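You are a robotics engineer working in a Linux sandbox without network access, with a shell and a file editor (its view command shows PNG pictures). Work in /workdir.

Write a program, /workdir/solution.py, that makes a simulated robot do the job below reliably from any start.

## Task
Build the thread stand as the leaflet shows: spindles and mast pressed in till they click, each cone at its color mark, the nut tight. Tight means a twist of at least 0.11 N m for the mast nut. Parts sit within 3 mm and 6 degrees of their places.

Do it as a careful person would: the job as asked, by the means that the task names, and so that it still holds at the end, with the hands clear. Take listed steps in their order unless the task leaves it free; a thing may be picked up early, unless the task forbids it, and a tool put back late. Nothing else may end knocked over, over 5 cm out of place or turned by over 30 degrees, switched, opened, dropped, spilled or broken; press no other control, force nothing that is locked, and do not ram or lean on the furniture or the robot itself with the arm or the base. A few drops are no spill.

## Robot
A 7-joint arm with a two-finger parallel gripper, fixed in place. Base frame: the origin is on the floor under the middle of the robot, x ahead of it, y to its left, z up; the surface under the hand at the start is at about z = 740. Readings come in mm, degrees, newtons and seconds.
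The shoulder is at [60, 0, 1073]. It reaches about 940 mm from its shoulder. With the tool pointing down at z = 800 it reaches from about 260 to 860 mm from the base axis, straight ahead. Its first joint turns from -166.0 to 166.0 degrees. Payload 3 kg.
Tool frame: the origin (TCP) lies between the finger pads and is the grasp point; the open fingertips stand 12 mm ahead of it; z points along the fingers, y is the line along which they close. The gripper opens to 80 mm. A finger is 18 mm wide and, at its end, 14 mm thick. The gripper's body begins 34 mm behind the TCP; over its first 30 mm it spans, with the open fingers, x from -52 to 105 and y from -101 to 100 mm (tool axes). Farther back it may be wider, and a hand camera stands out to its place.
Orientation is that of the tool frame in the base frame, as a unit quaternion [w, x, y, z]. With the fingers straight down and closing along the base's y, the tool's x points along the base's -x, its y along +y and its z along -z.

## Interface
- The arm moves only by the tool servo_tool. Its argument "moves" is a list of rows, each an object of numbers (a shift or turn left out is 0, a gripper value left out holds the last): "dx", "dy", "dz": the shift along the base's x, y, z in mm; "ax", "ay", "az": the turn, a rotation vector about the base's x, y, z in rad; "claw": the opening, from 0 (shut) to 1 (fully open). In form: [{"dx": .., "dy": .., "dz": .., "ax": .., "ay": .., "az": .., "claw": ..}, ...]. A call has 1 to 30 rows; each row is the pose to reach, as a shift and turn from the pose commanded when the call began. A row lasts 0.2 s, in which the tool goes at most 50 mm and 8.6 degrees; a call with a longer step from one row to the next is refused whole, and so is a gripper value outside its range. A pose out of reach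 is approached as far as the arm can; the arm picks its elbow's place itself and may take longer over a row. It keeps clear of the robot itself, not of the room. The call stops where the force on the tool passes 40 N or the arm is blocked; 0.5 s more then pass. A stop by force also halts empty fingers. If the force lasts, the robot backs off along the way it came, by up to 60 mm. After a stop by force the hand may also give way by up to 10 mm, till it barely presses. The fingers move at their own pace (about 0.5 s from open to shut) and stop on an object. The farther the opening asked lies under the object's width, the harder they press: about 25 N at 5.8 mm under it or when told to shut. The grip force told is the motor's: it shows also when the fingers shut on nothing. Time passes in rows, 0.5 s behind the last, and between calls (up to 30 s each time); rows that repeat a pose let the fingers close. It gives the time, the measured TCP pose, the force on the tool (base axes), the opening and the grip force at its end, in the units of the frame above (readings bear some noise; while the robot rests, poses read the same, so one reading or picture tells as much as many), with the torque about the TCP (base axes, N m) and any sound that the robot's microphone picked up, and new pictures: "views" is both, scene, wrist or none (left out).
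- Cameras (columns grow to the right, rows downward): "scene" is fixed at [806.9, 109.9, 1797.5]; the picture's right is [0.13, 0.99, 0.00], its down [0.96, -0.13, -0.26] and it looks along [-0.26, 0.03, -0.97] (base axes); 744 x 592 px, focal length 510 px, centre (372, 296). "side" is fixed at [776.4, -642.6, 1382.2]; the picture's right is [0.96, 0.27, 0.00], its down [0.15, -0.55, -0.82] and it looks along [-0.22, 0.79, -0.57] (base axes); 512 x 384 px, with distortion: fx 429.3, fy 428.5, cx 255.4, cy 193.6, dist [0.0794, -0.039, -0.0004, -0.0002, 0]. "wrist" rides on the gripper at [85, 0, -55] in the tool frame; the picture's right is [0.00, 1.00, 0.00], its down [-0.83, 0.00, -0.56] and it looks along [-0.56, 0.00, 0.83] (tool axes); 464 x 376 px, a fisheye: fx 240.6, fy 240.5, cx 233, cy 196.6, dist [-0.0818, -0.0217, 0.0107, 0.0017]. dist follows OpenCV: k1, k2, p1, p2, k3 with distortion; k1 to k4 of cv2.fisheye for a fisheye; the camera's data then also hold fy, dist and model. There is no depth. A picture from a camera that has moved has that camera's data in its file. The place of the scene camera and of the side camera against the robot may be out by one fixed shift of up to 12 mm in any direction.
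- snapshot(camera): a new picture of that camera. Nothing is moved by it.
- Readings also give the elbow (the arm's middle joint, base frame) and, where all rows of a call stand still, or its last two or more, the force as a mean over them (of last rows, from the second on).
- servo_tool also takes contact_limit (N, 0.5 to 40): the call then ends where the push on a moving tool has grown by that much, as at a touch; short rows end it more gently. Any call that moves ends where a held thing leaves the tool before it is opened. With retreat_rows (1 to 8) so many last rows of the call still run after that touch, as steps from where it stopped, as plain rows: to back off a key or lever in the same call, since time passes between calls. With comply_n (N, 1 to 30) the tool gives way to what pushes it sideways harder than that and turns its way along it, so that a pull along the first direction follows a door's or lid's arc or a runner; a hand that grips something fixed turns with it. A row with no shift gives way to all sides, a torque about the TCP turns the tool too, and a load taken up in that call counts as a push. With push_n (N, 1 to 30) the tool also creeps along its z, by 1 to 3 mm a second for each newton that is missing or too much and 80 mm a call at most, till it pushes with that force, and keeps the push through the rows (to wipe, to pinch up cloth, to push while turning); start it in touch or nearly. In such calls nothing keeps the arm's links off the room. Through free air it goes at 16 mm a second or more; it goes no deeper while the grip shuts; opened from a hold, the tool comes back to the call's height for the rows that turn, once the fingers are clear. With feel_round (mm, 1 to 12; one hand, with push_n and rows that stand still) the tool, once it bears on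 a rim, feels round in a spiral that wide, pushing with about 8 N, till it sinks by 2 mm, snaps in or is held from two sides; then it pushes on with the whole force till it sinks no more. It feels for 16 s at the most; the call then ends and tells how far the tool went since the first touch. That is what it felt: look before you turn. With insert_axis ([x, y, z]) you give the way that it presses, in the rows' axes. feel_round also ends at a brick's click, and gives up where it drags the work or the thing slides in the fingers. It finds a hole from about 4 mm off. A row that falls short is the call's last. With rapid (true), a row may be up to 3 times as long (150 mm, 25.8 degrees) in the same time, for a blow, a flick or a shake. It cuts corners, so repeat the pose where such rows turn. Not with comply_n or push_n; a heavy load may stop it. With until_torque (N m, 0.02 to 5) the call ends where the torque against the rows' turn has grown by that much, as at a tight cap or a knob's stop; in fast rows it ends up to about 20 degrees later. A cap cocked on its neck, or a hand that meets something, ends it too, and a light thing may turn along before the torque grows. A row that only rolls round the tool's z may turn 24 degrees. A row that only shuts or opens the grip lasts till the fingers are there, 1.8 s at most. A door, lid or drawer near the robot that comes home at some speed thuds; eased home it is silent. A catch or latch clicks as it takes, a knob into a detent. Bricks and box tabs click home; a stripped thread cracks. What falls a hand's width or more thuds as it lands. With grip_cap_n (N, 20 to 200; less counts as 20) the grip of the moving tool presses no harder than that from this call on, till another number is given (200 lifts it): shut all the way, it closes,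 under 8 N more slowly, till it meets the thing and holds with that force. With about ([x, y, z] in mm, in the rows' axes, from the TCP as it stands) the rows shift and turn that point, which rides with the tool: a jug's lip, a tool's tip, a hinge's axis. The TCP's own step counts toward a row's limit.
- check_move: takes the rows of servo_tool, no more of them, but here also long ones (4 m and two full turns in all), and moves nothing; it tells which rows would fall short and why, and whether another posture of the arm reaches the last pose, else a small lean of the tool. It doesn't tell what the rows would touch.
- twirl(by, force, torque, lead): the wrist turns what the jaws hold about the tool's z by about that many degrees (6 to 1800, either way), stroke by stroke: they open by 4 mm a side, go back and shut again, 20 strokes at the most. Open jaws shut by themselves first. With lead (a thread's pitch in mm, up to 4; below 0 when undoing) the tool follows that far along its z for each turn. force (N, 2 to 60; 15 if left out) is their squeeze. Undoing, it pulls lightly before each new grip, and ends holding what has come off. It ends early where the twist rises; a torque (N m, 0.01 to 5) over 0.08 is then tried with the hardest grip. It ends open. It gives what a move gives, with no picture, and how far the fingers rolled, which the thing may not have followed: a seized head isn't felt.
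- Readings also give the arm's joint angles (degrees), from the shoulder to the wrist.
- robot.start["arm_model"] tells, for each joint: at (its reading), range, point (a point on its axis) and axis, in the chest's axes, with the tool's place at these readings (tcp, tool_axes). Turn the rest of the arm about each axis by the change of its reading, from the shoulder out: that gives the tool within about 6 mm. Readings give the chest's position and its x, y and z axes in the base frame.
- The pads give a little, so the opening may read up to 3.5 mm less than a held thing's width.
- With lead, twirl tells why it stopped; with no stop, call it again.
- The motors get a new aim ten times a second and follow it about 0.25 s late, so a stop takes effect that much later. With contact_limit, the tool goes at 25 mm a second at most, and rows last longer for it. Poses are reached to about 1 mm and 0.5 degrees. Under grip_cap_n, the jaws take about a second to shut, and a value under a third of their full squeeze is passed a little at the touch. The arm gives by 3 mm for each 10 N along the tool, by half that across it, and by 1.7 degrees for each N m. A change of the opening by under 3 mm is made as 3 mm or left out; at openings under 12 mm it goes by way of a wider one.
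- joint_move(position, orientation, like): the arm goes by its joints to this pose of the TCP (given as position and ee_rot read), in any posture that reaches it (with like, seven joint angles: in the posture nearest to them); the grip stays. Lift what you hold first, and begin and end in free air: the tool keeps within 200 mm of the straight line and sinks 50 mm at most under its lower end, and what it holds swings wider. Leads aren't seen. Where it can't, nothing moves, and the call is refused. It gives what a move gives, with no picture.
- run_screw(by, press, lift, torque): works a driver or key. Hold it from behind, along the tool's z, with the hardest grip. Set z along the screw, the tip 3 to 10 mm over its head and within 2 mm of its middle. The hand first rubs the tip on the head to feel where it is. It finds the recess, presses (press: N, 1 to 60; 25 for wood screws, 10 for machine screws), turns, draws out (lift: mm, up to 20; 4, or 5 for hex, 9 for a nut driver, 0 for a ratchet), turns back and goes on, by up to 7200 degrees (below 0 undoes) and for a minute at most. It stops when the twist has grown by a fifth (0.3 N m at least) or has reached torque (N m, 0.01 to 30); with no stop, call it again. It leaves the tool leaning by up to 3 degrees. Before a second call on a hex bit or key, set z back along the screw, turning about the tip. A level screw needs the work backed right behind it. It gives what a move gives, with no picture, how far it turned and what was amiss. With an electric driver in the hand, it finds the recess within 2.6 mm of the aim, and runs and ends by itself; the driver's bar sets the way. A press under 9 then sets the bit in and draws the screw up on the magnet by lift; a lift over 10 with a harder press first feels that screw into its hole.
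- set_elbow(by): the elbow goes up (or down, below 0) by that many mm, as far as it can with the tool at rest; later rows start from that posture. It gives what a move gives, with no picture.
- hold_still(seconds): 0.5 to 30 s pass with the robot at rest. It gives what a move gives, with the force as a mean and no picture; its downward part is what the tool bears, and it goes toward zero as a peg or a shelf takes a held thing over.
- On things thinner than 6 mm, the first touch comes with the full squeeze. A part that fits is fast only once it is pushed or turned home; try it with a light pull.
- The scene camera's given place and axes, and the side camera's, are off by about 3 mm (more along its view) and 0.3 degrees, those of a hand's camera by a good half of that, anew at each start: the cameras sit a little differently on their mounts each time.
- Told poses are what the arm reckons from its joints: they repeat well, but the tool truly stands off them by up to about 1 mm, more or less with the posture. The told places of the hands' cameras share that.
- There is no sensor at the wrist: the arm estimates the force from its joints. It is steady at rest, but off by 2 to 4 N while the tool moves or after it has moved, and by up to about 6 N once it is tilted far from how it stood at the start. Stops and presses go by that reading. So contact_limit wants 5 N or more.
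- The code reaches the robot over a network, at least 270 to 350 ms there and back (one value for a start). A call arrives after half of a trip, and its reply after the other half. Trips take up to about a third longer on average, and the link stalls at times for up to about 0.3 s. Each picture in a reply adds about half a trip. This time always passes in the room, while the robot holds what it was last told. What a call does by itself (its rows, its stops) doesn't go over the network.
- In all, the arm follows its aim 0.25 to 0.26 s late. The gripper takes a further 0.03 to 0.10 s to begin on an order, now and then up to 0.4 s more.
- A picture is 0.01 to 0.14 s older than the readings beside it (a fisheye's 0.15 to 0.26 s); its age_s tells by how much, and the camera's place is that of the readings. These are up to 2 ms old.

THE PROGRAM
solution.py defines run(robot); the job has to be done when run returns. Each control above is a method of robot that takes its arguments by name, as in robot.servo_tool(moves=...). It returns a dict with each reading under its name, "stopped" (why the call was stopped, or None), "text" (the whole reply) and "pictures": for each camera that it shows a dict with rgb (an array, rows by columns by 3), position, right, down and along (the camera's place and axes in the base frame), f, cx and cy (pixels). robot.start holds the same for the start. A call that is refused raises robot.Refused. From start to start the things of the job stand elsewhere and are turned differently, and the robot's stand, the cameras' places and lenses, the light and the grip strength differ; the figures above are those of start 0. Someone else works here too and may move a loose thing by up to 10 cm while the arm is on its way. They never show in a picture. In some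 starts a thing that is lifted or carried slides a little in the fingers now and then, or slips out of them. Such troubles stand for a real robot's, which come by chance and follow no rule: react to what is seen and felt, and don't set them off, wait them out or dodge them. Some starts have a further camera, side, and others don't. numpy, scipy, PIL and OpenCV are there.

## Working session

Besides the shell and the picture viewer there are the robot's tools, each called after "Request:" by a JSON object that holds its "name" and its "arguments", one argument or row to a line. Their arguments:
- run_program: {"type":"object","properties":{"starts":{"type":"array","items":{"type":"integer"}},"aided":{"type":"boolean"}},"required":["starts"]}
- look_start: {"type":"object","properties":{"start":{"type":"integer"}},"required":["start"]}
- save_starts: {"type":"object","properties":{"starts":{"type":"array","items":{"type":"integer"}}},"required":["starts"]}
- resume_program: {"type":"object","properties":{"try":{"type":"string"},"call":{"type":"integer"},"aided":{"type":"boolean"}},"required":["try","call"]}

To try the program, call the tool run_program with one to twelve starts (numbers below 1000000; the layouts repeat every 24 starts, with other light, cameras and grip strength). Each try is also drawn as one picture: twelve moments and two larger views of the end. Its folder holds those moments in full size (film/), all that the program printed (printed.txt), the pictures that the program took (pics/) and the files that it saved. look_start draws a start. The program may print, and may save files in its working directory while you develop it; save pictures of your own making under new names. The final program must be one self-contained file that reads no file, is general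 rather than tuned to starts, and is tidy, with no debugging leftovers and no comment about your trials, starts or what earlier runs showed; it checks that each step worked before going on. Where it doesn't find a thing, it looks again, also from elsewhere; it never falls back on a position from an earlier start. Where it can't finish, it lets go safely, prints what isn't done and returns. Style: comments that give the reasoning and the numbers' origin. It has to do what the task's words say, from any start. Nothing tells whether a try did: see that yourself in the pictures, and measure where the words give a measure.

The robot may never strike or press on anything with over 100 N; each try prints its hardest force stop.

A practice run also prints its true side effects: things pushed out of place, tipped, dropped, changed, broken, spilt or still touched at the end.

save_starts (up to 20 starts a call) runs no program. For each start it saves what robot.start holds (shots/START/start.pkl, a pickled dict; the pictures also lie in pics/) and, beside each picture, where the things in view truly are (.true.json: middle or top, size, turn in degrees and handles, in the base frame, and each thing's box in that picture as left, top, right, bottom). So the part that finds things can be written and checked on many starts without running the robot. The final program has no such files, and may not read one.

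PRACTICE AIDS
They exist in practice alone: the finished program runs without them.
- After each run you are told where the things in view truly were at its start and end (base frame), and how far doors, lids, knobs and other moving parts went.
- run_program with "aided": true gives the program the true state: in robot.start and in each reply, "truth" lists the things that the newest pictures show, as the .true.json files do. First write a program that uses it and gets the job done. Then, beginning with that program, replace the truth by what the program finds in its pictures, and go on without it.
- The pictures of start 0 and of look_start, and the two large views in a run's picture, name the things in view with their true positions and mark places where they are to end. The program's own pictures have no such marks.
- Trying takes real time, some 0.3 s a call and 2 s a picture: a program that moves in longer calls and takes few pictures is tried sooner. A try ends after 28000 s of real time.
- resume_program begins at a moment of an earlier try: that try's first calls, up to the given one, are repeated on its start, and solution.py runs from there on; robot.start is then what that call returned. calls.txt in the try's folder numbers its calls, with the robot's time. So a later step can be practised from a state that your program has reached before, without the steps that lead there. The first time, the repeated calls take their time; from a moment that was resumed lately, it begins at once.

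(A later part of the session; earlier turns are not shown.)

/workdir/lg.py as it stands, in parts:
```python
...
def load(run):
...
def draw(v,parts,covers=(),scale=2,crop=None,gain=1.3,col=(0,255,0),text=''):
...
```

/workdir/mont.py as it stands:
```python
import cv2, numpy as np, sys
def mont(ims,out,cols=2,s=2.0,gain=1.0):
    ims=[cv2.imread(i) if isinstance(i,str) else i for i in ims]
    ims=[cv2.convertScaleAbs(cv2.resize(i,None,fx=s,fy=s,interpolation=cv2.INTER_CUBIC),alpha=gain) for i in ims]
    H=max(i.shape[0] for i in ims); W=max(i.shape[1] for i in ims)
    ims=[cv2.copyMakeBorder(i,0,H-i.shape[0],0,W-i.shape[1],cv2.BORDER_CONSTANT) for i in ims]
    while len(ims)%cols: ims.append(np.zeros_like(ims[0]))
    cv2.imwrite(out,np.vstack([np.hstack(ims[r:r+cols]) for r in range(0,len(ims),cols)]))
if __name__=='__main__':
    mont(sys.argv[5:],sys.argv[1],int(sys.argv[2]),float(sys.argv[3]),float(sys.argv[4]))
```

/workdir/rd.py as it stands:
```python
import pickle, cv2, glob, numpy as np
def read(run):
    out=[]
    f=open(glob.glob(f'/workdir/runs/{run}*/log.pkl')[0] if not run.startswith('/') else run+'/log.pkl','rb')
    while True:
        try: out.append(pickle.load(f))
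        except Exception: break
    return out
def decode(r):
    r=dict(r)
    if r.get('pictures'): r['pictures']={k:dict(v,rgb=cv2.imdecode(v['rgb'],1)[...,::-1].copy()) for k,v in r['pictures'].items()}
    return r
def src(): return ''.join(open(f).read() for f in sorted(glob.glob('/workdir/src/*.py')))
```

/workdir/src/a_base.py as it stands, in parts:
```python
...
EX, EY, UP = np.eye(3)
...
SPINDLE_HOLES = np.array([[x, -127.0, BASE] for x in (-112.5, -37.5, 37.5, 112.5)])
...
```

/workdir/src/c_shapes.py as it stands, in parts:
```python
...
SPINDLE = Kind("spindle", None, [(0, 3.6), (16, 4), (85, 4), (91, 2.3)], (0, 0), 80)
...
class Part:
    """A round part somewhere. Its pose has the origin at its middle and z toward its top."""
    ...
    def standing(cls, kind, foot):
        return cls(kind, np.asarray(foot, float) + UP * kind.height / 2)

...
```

```bash
cd /workdir && cat sl.sh sm.sh lg.py mkres.py; ls runs | tail -30; grep -n "" runs/020_start120/log.txt | sed -n 1,400p | cut -c1-220 | awk '/TOOK foam/{c++} c>=3' | head -130
```

```text
#!/bin/bash
# sl.sh run from-pattern nlines : compact log
grep -v "^ *$" runs/$1/log.txt | grep -v "stops so far.*\]$" | grep -v "bring FAILED\|fit FAILED\|take FAILED\|look_again [a-z]" | awk -v p="$2" '$0~p{f=1} f' | head -${3:-40} | sed -e 's/  */ /g; s/servo_tool //; s/contact_limit/lim/; s/true-est/te/; s/foam //g; s/cone holder/holder/g; s/\[ /[/g; s/ t[0-9]*\]/]/' | cut -c1-${4:-150}
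#!/bin/bash
# sm.sh run from-pattern nlines : very compact log
./sl.sh $1 "$2" 2000 200 | grep -v "lim': [0-9]*} z [0-9.]* F .*\[\]\|slipped out\|check_load.*shift \[0. 0. 0.\]\|look_at.* T0\.0/.*L 0.[789]\|TOOK.*lean 0 slant 0 \|not built\|FAILED\|^\[[0-9]*\] brought .*'off'" | sed -e 's/np.float64//; s/ F \[[^]]*\]//; s/stopped in row [0-9]*: //; s/ cone//; s/was \[[^]]*\]//; s/the tool went since the first touch://; s/\.[0-9]\([] ]\)/\1/g; s/\. / /g' | uniq -f1 | cut -c1-${4:-110} | head -${3:-40}
"""Views of a dev run: lg.load(run) -> {call number: View with .part, .things}."""
from rd import *
exec(src())
from mont import mont
np.set_printoptions(precision=1,suppress=True,linewidth=200)
KINDS={k.name:k for k in (SPINDLE,LOWER_MAST,UPPER_MAST,PAD,HOLDER,NUT,BAR,*CONES.values())}
def thing(t):
    p=Bar(t[1]) if t[0]=='guide bar' else Part(KINDS[t[0]],t[1]); p.pose=Pose(t[1],t[2]); return p
def load(run):
    L=read(run); out={}
    for i,(n,k,r) in enumerate(L):
        if n=='tag':
            r=decode(L[i-1][2]); kit=Pose(*k['kit']); v=View(r['pictures']['wrist'],kit,np.array(k['mount']),np.array(k['white']))
            v.tool=Pose(*k['tool']); f,b,_=hand_blocks(k['opening'],v.tool); v.hand=f+b[:3]; v.opening=k['opening']
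            v.part=k['part'] and thing(k['part']); v.things=[thing(t) for t in k['things']]
            v.truth=[dict(t,at=kit.into(np.array(t['centre'],float))) for t in r.get('truth',[])]; out[k['n']]=v
    return out
def draw(v,parts,covers=(),scale=2,crop=None,gain=1.3,col=(0,255,0),text=''):
    im=cv2.convertScaleAbs(cv2.resize(v.rgb[...,::-1].astype(np.uint8),None,fx=scale,fy=scale,interpolation=cv2.INTER_CUBIC),alpha=gain)
    for p in parts:
        pts,_,bold,_=edges_in(v,p,covers)
        for q,b in zip((v.project(pts)+.5)*scale-.5,bold): cv2.circle(im,tuple(np.round(q).astype(int).tolist()),1,col if b else (255,0,255),-1)
    if crop:
        c=(v.project(parts[0].middle)*scale).astype(int); im=cv2.copyMakeBorder(im,crop,crop,crop,crop,0); c=np.clip(c,0,np.array(im.shape[1::-1])-2*crop-1); im=im[c[1]:c[1]+2*crop,c[0]:c[0]+2*crop].copy()
    cv2.putText(im,str(text),(4,16),0,.55,(0,255,255),1)
    return im
if __name__=='__main__':
    import sys
    V=load(sys.argv[1]); sc=float(sys.argv[2]); ims=[]
    for n in map(int,sys.argv[3:]):
        v=V[max(k for k in V if k<=n)]; ims.append(draw(v,[v.part] if v.part else v.things,scale=sc,text=n))
    mont(ims,'v/a.png',min(len(ims),int(1900/(464*sc))),1)
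def crop(v,pt,half,sc,parts=(),text='',gain=1.4):
    im=draw(v,parts,scale=sc,gain=gain); c=np.clip((v.project(np.array(pt,float))*sc).astype(int),0,np.array(im.shape[1::-1])-1)
    im=cv2.copyMakeBorder(im,half,half,half,half,0); im=im[c[1]:c[1]+2*half,c[0]:c[0]+2*half].copy(); cv2.putText(im,str(text),(4,16),0,.55,(0,255,255),1); return im
"""mkres.py run call [nleft] -> tail_res.py: the state after that call, for resume_program (append own tail defining after(job))."""
import sys,pickle,base64
from rd import *
run,call=sys.argv[1],int(sys.argv[2]); L=read(run)
st={k:v for k,v in L[0][2].items() if k in('arm_model','chest position','chest axes')}
off=0
if L[0][0]=='start' and 'offset' in L[0][1]: off=L[0][1]['offset']
S=[k for n,k,r in L if n=='state' and k['n']==call]
if S: S=S[0]
else:
    S=dict([k for n,k,r in L if n=='tag' and k['n']<=call][-1],nleft=int(sys.argv[3]),load=None,last_place=None,aim=None,old=True)
def plain(x):
    if isinstance(x,np.ndarray): return x.tolist()
    if isinstance(x,dict): return {k:plain(v) for k,v in x.items()}
    if isinstance(x,(list,tuple)): return [plain(v) for v in x]
    if isinstance(x,np.generic): return x.item()
    return x
open('tail_res.py','w').write(f'''
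_S, _ST, _CALL = {plain(S)!r}, {plain(st)!r}, {call}
_K = {{k.name: k for k in (SPINDLE, LOWER_MAST, UPPER_MAST, PAD, HOLDER, NUT, BAR, *CONES.values())}}
def _thing(t):
    p = Bar(t[1]) if t[0] == 'guide bar' else Part(_K[t[0]], t[1]); p.pose = Pose(t[1], t[2]); return p
def after(job):
    job.prepare = lambda: None; job.run()
def run(robot):
    robot.start = dict(_ST, **robot.start)
    robot = _Rec(robot); robot.n = _CALL; job = Job(robot); a = job.arm
    a.set_frame(Pose(*_S['kit'])); a.mount, a.white = np.array(_S['mount']), np.array(_S['white'])
    if _S['aim']: a.aim = Pose(*_S['aim'])
    steps = seats_for(('yellow', 'green', 'red', 'blue')); done = len(steps) - _S['nleft']
    job.left, job.space.built = steps[done:], [s.part for s in steps[:done]]
    if _S.get('old'): _S['things'] = [t for t in _S['things'] if not inside(BASE_AREA, np.array(t[1]))]
    job.space.loose = [_thing(t) for t in _S['things']]; job.space.load = _S['load'] and _thing(_S['load']); job.hands.width = _S.get('width', 0)
    job.lost = _S.get('lost') and _thing(_S['lost'])
    if job.space.load: job.space.load.squash = _S.get('squash') or 1.0
    robot.job = job
    try: after(job)
    except Exception:
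        _log(_tb.format_exc()); print(_tb.format_exc()[-700:])
    print('calls', robot.n, 'time', round(robot.t), 'real', round(_tm.time() - robot.t0))
''')
014_start106
014_start107
014_start96
014_start97
014_start98
014_start99
015_start103
016_start103
017_start103
018_start103
019_start110
019_start111
019_start112
019_start113
019_start114
019_start115
019_start116
019_start117
020_start120
020_start121
020_start122
020_start123
020_start124
020_start125
020_start126
020_start127
020_start128
020_start129
020_start130
020_start131
79:[217 t361] TOOK foam pad head -150 lean 0 slant 0 op 39.4 8.9 load [ 0.  -0.   1.2]
80:[220 t368] check_load foam pad L 0.78 -> 0.78 shift [0. 0. 0.] foot [ 0.  0. -0.] turn [0. 0. 0.] 
81:[221 t370] brought foam pad ('head 150 lean 0', 'goal z', np.float64(784.2), 'short', 30, 'off', array([-0.4,  0.4]))
82:[222 t374]     servo_tool {'contact_limit': 9} z 813.9 F [-0.9 -0.3  1.2] op 50.2 []
83:[225 t377] at_seat foam pad 0.5 L 0.92 
84:[225 t377] BUILT foam pad 
85:
86:[230 t387] look_at foam pad [-360.   -68.7  752.9] T0.0/98 L 0.94 was [-0.   0.1  0.4] 
87:[234 t392] look_again foam pad [-360.2  -68.6  753.1] T0.0/102 L 0.9 was [ 0.2 -0.  -0.2] 
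88:[238 t396]     servo_tool {'contact_limit': 7} z 763.0 F [-0.5  0.2  1.1] op 70.2 []
89:[240 t400] TOOK foam pad head 105 lean 0 slant 0 op 39.6 6.6 load [ 0.4 -0.   1.9]
90:[243 t408] check_load foam pad L 0.65 -> 0.7 shift [ 2.9  0.  -3. ] foot [ 3.4  0.  -3. ] turn [-0.   2.4 -0. ] 
91:[246 t411] check_load foam pad L 0.68 -> 0.68 shift [-0.  0.  0.] foot [-0. -0.  0.] turn [-0. -0. -0.] 
92:[247 t414] brought foam pad ('head 45 lean 2', 'goal z', np.float64(782.0), 'short', 33, 'off', array([0.2, 0.4]))
93:[248 t416]     servo_tool {'contact_limit': 9} z 847.5 F [-0.8  0.9  0.2] op 39.6 ['stopped in row 5: touch']
94:[249 t423]     servo_tool {'push_n': 8, 'feel_round': 4} z 837.4 F [-0.2  1.8  0.2] op 49.6 ['the tool went since the first touch: [-0.6, -0.6, -0.1]', 'stopped in row 3: it sank and bears again, or is held from two s
95:[250 t424]     servo_tool {'contact_limit': 9} z 837.3 F [-1.4  1.   0.6] op 49.4 ['stopped in row 3: touch']
96:[250 t424] fit FAILED Failed it did not go on
97:[254 t429] check_load foam pad L 0.06 -> 0.06 shift [ 0. -0. -0.] foot [0. 0. 0.] turn [ 0. -0. -0.] 
98:[255 t431] brought foam pad ('head 45 lean 2', 'goal z', np.float64(782.0), 'short', 33, 'off', array([-0.5, -0.4]))
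99:[256 t433]     servo_tool {'contact_limit': 9} z 837.3 F [-1.9 -0.2  1.2] op 49.4 ['stopped in row 8: touch']
100:[257 t442]     servo_tool {'push_n': 8, 'feel_round': 4} z 837.5 F [-0.1 -0.2  1.5] op 49.4 ['the tool went since the first touch: [-0.7, 0.0, 0.1]', 'stopped in row 3: it sank and bears again, or is held from two si
101:[258 t443]     servo_tool {'contact_limit': 9} z 837.1 F [-1.3  0.   2.2] op 49.4 ['stopped in row 3: touch']
102:[258 t443] fit FAILED Failed it did not go on
103:[262 t453]     servo_tool {'contact_limit': 5} z 762.2 F [-1.3 -1.   0.9] op 49.4 []
104:[264 t456] SET DOWN foam pad [  49.8 -240.5  753. ] T0.0/0 head 45 lean 2
105:[269 t460] look_at foam pad [  48.4 -241.9  752.6] T0.0/136 L 0.95 was [1.4 1.4 0.4] 
106:[273 t464] look_again foam pad [  48.4 -241.7  753. ] T0.0/56 L 0.93 was [ 0.  -0.1 -0.3] 
107:[277 t469]     servo_tool {'contact_limit': 7} z 762.9 F [-0.9  0.   0.2] op 70.4 []
108:[279 t471]     servo_tool {} z 765.6 F [-0.7 -0.1  0. ] op 34.6 ['stopped in row 1: the held thing left the tool']
109:[279 t471] take FAILED Slipped it slipped out of the fingers foam pad [  49.8 -240.5  753. ] T0.0/0
110:[284 t478] check_load foam pad L 0.34 -> 0.66 shift [ 2.9  0.2 -0.6] foot [ 3.5  0.2 -0.6] turn [-0.1  2.4  0. ] 
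111:[285 t480] brought foam pad ('head 45 lean 2', 'goal z', np.float64(784.7), 'short', 30, 'off', array([-0.2,  0.5]))
112:[286 t483]     servo_tool {'contact_limit': 9} z 835.0 F [-1.  -0.3  2.2] op 49.0 ['stopped in row 8: touch']
113:[287 t490]     servo_tool {'push_n': 8, 'feel_round': 4} z 834.7 F [-4.2 -2.4  1.1] op 49.4 ['the tool went since the first touch: [-1.5, -1.7, -0.2]', 'stopped in row 3: it sank and bears again, or is held from two 
114:[288 t491]     servo_tool {'contact_limit': 9} z 834.5 F [-2.8 -0.9  0.6] op 49.4 ['stopped in row 3: touch']
115:[288 t491] fit FAILED Failed it did not go on
116:[292 t500]     servo_tool {'contact_limit': 5} z 761.9 F [-1.6  0.9  2.8] op 49.4 []
117:[295 t505] SET DOWN foam pad [  50.  -238.6  753. ] T0.0/0 head 45 lean 2
118:[300 t508] look_at foam pad [  48.1 -239.5  752.7] T0.0/143 L 0.95 was [2.  0.9 0.3] 
119:[304 t513] look_again foam pad [  48.1 -239.4  752.6] T0.0/73 L 0.95 was [-0.  -0.1  0.1] 
120:[308 t518]     servo_tool {'contact_limit': 7} z 762.9 F [-0.9  0.2  0.6] op 70.4 []
121:[310 t521] TOOK foam pad head 45 lean 0 slant 0 op 39.2 7.4 load [0.9 0.  2.8]
122:[313 t525] check_load foam pad L 0.67 -> 0.73 shift [ 1.   0.1 -2.4] foot [ 1.4  0.1 -2.4] turn [-0.1  1.8 -0. ] 
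123:[314 t527] brought foam pad ('head 45 lean 2', 'goal z', np.float64(783.5), 'short', 30, 'off', array([-0.2,  0.6]))
124:[315 t529]     servo_tool {'contact_limit': 9} z 854.5 F [-0.3  0.   0.5] op 39.2 ['stopped in row 4: touch']
125:[316 t535]     servo_tool {'push_n': 8, 'feel_round': 4} z 831.3 F [0.8 0.2 1.3] op 39.6 ['the tool went since the first touch: [0.9, -0.1, -19.2]', 'stopped in row 3: it sank and bears again, or is held from two sid
126:[317 t536]     servo_tool {'contact_limit': 9} z 829.0 F [-0.3 -1.2  0.4] op 37.2 ['stopped in row 4: touch']
127:[317 t536] fit FAILED Failed it did not go on
128:[321 t541] check_load foam pad L -0.04 -> -0.04 shift [ 0. -0. -0.] foot [0. 0. 0.] turn [ 0. -0.  0.] 
129:[322 t543] brought foam pad ('head 45 lean 2', 'goal z', np.float64(783.5), 'short', 33, 'off', array([-0.2,  0.2]))
130:[323 t546]     servo_tool {'contact_limit': 9} z 816.4 F [-0.5 -1.   1.3] op 37.2 []
131:[332 t557] at_seat foam pad None L -0.07 
132:[332 t557] fit FAILED Lost it is not on its rod
133:[339 t567] at_seat foam pad None L -0.07 
134:[348 t580] noted foam pad [' [147.  -98.2 774.6] T1.8/83 ']
135:[351 t585] look_at foam pad [146.9 -98.5 774.9] T3.2/144 L 0.88 was [ 0.   0.3 -0.3] 
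136:[351 t585] SEARCH foam pad [146.9 -98.5 774.9] T3.2/144
137:[356 t591] look_at foam pad [146.9 -98.4 774.6] T4.1/64 L 0.93 was [ 0.  -0.1  0.3] 
138:[360 t596] look_again foam pad [147.  -98.4 774.7] T0.4/4 L 0.88 was [-0.1 -0.  -0.1] 
139:[364 t602]     servo_tool {'contact_limit': 7} z 784.5 F [-0.9 -1.   0.5] op 70.2 []
140:[366 t605] TOOK foam pad head -0 lean 0 slant 1 op 39.2 8.6 load [-0.  -0.   2.3]
141:[369 t610] check_load foam pad L 0.71 -> 0.71 shift [0. 0. 0.] foot [0. 0. 0.] turn [-0. -0. -0.] 
142:[370 t612] brought foam pad ('head 30 lean 1', 'goal z', np.float64(785.3), 'short', 30, 'off', array([0.3, 0.1]))
143:[371 t613]     servo_tool {'contact_limit': 9} z 852.3 F [-0.4 -0.5 -1.1] op 39.2 ['stopped in row 5: touch']
144:[372 t617]     servo_tool {'push_n': 8, 'feel_round': 4} z 836.9 F [-0.9 -1.6  0.5] op 38.4 ['the tool went since the first touch: [-0.7, -0.6, -10.7]', 'stopped in row 3: the held thing left the tool']
145:[373 t619]     servo_tool {'contact_limit': 9} z 815.4 F [-1.5 -1.8  1.3] op 38.4 []
146:[379 t627] at_seat foam pad -4.0 L 0.55 
147:[379 t627] BUILT foam pad 
148:
149:[384 t634] look_at cone holder [ -63.4 -267.7  767.7] T0.0/2 L 0.93 was [ 0.2  0.  -0. ] 
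150:[388 t638] look_again cone holder [ -63.3 -267.7  767.9] T0.0/3 L 0.82 was [-0.1 -0.  -0.2] 
151:[392 t644]     servo_tool {'contact_limit': 7} z 778.8 F [-0.7 -0.3  0.3] op 46.6 []
152:[394 t647] TOOK cone holder head 105 lean 0 slant 0 op 28.4 32.0 load [-0.5  0.   0.8]
153:[397 t651] check_load cone holder L 0.48 -> 0.48 shift [-0.  0. -0.] foot [-0.  0. -0.] turn [-0.  0. -0.] 
154:[398 t653] brought cone holder ('head 135 lean 0', 'goal z', np.float64(809.8), 'short', 6, 'off', array([-0.7, -0.1]))
155:[399 t657]     servo_tool {'contact_limit': 6} z 816.3 F [-1.3 -0.8 -0.2] op 27.8 []
156:[402 t660] at_seat cone holder -1.0 L 0.76 
157:[402 t660] BUILT cone holder 
158:
159:[408 t667] look_at cone holder [-164.4 -251.5  768.2] T0.0/-29 L 0.94 was [ 0.1 -0.1 -0.3] 
160:[412 t672] look_again cone holder [-164.5 -251.4  767.8] T0.0/-8 L 0.82 was [ 0.  -0.   0.4] 
161:[416 t677]     servo_tool {'contact_limit': 7} z 777.9 F [-1.1 -0.6  0.3] op 45.8 []
162:[418 t680] TOOK cone holder head 120 lean 0 slant 0 op 28.0 32.5 load [-0.5  0.   0.1]
163:[421 t684] check_load cone holder L 0.7 -> 0.7 shift [-0.  0.  0.] foot [-0.  0.  0.] turn [-0.  0.  0.] 
164:[422 t686] brought cone holder ('head 135 lean 0', 'goal z', np.float64(809.1), 'short', 6, 'off', array([0.6, 0.3]))
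165:[423 t688]     servo_tool {'contact_limit': 6} z 859.3 F [-2.1 -3.  -0.5] op 26.0 ['stopped in row 6: touch']
166:[424 t694]     servo_tool {'push_n': 8, 'feel_round': 4} z 812.4 F [-0.7 -0.4  0. ] op 26.0 ['the tool went since the first touch: [-0.3, -0.9, -40.2]', 'stopped in row 3: it sank and bears again, or is held from two
167:[427 t698] at_seat cone holder -2.0 L 0.69 
168:[427 t698] BUILT cone holder 
169:
170:[432 t705] look_at cone holder [ 144.8 -229.9  767.8] T0.0/-26 L 0.92 was [ 0.1 -0.3  0.3] 
171:[436 t709] look_again cone holder [ 145.  -229.9  768.1] T0.0/-29 L 0.84 was [-0.1  0.  -0.3] 
172:[440 t714]     servo_tool {'contact_limit': 7} z 778.2 F [-0.9 -0.2  0.4] op 46.0 []
173:[442 t717] TOOK cone holder head 75 lean 0 slant 0 op 28.4 31.9 load [ 0.1 -0.   0.2]
174:[445 t722] check_load cone holder L 0.74 -> 0.74 shift [ 0. -0. -0.] foot [ 0. -0. -0.] turn [ 0. -0.  0.] 
175:[446 t724] brought cone holder ('head 135 lean 0', 'goal z', np.float64(809.2), 'short', 6, 'off', array([-0.2,  0.1]))
176:[447 t726]     servo_tool {'contact_limit': 6} z 875.5 F [-0.7 -1.3  3.1] op 28.4 ['stopped in row 3: touch']
177:[448 t730]     servo_tool {'push_n': 8, 'feel_round': 4} z 864.3 F [ 0.2 -0.9  0.7] op 28.4 ['the tool went since the first touch: [-2.5, -0.8, -11.1]', 'stopped in row 3: it sank and bears again, or is held from two
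178:[449 t732]     servo_tool {'contact_limit': 9} z 864.0 F [-1.3 -1.5  0.6] op 28.4 ['stopped in row 3: touch']
179:[449 t732] fit FAILED Failed it did not go on
180:[453 t736] check_load cone holder L 0.6 -> 0.6 shift [0. 0. 0.] foot [ 0. -0. -0.] turn [0. 0. 0.] 
181:[454 t738] brought cone holder ('head 135 lean 0', 'goal z', np.float64(809.2), 'short', 6, 'off', array([-0.3,  0.1]))
182:[455 t740]     servo_tool {'contact_limit': 6} z 875.4 F [ 0.  -1.2  0.6] op 28.4 ['stopped in row 3: touch']
183:[456 t743]     servo_tool {'push_n': 8, 'feel_round': 4} z 863.5 F [-0.4 -0.9  0.1] op 28.4 ['the tool went since the first touch: [-2.1, -1.3, -12.0]', 'stopped in row 3: it sank and bears again, or is held from two
184:[457 t745]     servo_tool {'contact_limit': 9} z 863.0 F [-2.1 -2.5  1. ] op 28.4 ['stopped in row 3: touch']
185:[457 t745] fit FAILED Failed it did not go on
186:[461 t754]     servo_tool {'contact_limit': 5} z 796.3 F [-0.8  0.9 -0.6] op 22.2 ['stopped in row 2: touch']
187:[463 t757] SET DOWN cone holder [ 130.8 -239.9  767.9] T0.0/0 head 45 lean 0
188:[468 t760] look_at cone holder [ 132.3 -238.5  767.8] T0.0/-108 L 0.92 was [-1.5 -1.5  0.1] 
189:[472 t765] look_again cone holder [ 132.4 -238.5  768.1] T0.0/-131 L 0.88 was [-0.1  0.1 -0.2] 
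190:[476 t770]     servo_tool {'contact_limit': 7} z 778.2 F [-0.6  0.3  0.1] op 46.2 []
191:[478 t773] TOOK cone holder head 45 lean 0 slant 0 op 26.8 32.2 load [ 0.5 -0.   0. ]
192:[481 t778] check_load cone holder L 0.77 -> 0.77 shift [-0.  0.  0.] foot [-0.  0.  0.] turn [-0. -0. -0.] 
193:[482 t780] brought cone holder ('head 45 lean 0', 'goal z', np.float64(809.0), 'short', 6, 'off', array([ 0.2, -0.4]))
194:[483 t781]     servo_tool {'contact_limit': 6} z 875.3 F [-0.3 -1.3  1.9] op 26.8 ['stopped in row 3: touch']
195:[484 t790]     servo_tool {'push_n': 8, 'feel_round': 4} z 812.1 F [-0.8  0.2  1.5] op 26.8 ['the tool went since the first touch: [-2.5, -2.1, -63.0]', 'stopped in row 3: it sank and bears again, or is held from two
196:[487 t793] at_seat cone holder -2.0 L 0.4 
197:[487 t793] BUILT cone holder 
198:
199:[492 t799] look_at cone holder [-218.5 -334.2  753.1] T94.3/-86 L 0.87 was [-0.2 -0.7  0.9] 
200:[496 t803] look_again cone holder [-218.5 -333.8  752.7] T96.3/-86 L 0.77 was [ 0.  -0.4  0.4] 
201:[500 t809]     servo_tool {'contact_limit': 7} z 755.1 F [-0.7 -0.9 -0.4] op 45.8 []
202:[502 t812] TOOK cone holder head 94 lean 9 slant -105 op 26.4 32.1 load [-0.2  0.   3.5]
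203:[502 t812] brought cone holder None
204:[505 t821]     servo_tool {'contact_limit': 5} z 764.9 F [-0.8 -1.7  0.1] op 26.4 []
205:[507 t824] SET DOWN cone holder [-230.1 -239.5  762.7] T97.7/-180 head 0 lean 10
206:[507 t824] not built cone holder 
207:
208:[516 t834] look_at cone holder [-230.2 -239.8  761.3] T94.4/-179 L 0.87 was [0.2 0.3 1.4] 
```

```bash
cd /workdir && cat > /tmp/p.py <<'EOF'
from lg import *
V=load('020_start120')
print(sorted(V)[40:90])
ims=[]
sp=[Part.standing(SPINDLE,h-16*UP) for h in SPINDLE_HOLES]
for n in (220,225,243,246,254,284,313,321,332):
    v=V[n]; ims.append(draw(v,sp+([v.part] if v.part else []),scale=1.4,text=n))
mont(ims,'v/a.png',3,1)
EOF
OMP_NUM_THREADS=1 python3 - < /tmp/p.py; sed -n 1,78p runs/020_start120/log.txt | grep -v look_ | cut -c1-170 | tail -48
```

```text
[220, 225, 230, 234, 243, 246, 254, 269, 273, 284, 300, 304, 313, 321, 326, 329, 332, 336, 339, 342, 345, 348, 351, 356, 360, 369, 376, 379, 384, 388, 397, 402, 408, 412, 421, 427, 432, 436, 445, 453, 468, 472, 481, 487, 492, 496, 516, 520, 537, 541]
[65 t129] SET DOWN guide bar [-500.1 -190.   744. ] T0.0/0 yaw 90.0 head -90 lean 0
[78 t145]     servo_tool {'contact_limit': 7} z 829.1 F [-0.4 -0.5  1.8] op 25.8 []
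[80 t148] TOOK spindle head -150 lean 0 slant 0 op 8.0 31.6 load [0.3 0.  0.1]
[83 t155] check_load spindle L 0.85 -> 0.85 shift [ 0.  0. -0.] foot [ 0.  0. -0.] turn [ 0.  0. -0.] 
[84 t157] brought spindle ('head 165 lean 0', 'goal z', np.float64(835.1), 'short', 0, 'off', array([-0.5, -0.2]))
[85 t160]     servo_tool {'contact_limit': 7} z 836.3 F [-1.6  0.3  7.1] op 8.0 []
[86 t162]     servo_tool {'contact_limit': 28} z 835.1 F [-10.4  -3.   29.3] op 8.0 ['heard: snap']
[89 t167] BUILT spindle 

[102 t182]     servo_tool {'contact_limit': 7} z 829.2 F [-0.1  0.   1.5] op 25.8 []
[104 t185] TOOK spindle head -150 lean 0 slant 0 op 8.0 32.0 load [-0.1  0.  -0.2]
[107 t191] check_load spindle L 0.72 -> 0.72 shift [-0. -0. -0.] foot [-0. -0. -0.] turn [-0. -0.  0.] 
[108 t193] brought spindle ('head 165 lean 0', 'goal z', np.float64(834.8), 'short', 0, 'off', array([-0.1, -0.3]))
[109 t196]     servo_tool {'contact_limit': 7} z 834.9 F [ 0.4  0.4 -1.2] op 8.0 ['heard: snap', 'stopped in row 8: touch']
[111 t199] BUILT spindle 

[124 t214]     servo_tool {'contact_limit': 7} z 829.5 F [-1.2  0.   1.2] op 25.8 []
[126 t217] TOOK spindle head -150 lean 0 slant 0 op 8.0 31.8 load [-0.3  0.   0.8]
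[129 t223] check_load spindle L 0.84 -> 0.84 shift [0. 0. 0.] foot [ 0.  0. -0.] turn [ 0. -0. -0.] 
[130 t225] brought spindle ('head 165 lean 0', 'goal z', np.float64(835.8), 'short', 0, 'off', array([0.1, 0.1]))
[131 t228]     servo_tool {'contact_limit': 7} z 835.6 F [-0.7  0.4 -0.9] op 8.0 ['heard: snap', 'stopped in row 8: touch']
[133 t231] BUILT spindle 

[146 t247]     servo_tool {'contact_limit': 7} z 829.4 F [-0.5 -0.4  2.1] op 25.8 []
[148 t250] TOOK spindle head 150 lean 10 slant -10 op 8.0 32.3 load [-0.1 -0.   0.3]
[151 t255] check_load spindle L 0.76 -> 0.76 shift [ 0. -0. -0.] foot [ 0. -0. -0.] turn [-0. -0.  0.] 
[152 t257] brought spindle ('head 135 lean 10', 'goal z', np.float64(835.3), 'short', 0, 'off', array([ 0.2, -0.2]))
[153 t260]     servo_tool {'contact_limit': 7} z 836.7 F [-1.7  0.5  3.1] op 8.0 ['stopped in row 8: touch']
[154 t262]     servo_tool {'contact_limit': 28} z 835.5 F [-3.6 -1.4  3.7] op 8.0 ['heard: snap', 'stopped in row 6: touch']
[156 t265] BUILT spindle 

[169 t283]     servo_tool {'contact_limit': 7} z 762.3 F [-1.3  0.3  0.8] op 69.8 []
[171 t287] TOOK foam pad head 150 lean 0 slant 0 op 39.8 8.0 load [-0.1 -0.   1.4]
[174 t292] check_load foam pad L 0.64 -> 0.64 shift [ 0.  0. -0.] foot [ 0.  0. -0.] turn [ 0. -0. -0.] 
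[175 t294] brought foam pad ('head 135 lean 0', 'goal z', np.float64(784.4), 'short', 30, 'off', array([-0.1,  0. ]))
[176 t297]     servo_tool {'contact_limit': 9} z 814.1 F [-0.4  0.2  2.3] op 50.0 []
[179 t301] at_seat foam pad -0.5 L 0.92 
[179 t301] BUILT foam pad 

[192 t319]     servo_tool {'contact_limit': 7} z 762.3 F [-0.2 -0.3  0. ] op 70.0 []
[194 t323] TOOK foam pad head 135 lean 0 slant 0 op 39.6 6.9 load [-0.1  0.   1.6]
[197 t329] check_load foam pad L 0.71 -> 0.71 shift [-0.  0. -0.] foot [-0.  0. -0.] turn [ 0. -0.  0.] 
[198 t331] brought foam pad ('head 135 lean 0', 'goal z', np.float64(784.6), 'short', 30, 'off', array([-0.1,  0.3]))
[199 t334]     servo_tool {'contact_limit': 9} z 813.9 F [-0.4 -0.2  1.6] op 39.6 []
[202 t337] at_seat foam pad 0.0 L 0.92 
[202 t337] BUILT foam pad 

[215 t357]     servo_tool {'contact_limit': 7} z 762.4 F [-0.9 -0.7  2.6] op 69.6 []
```

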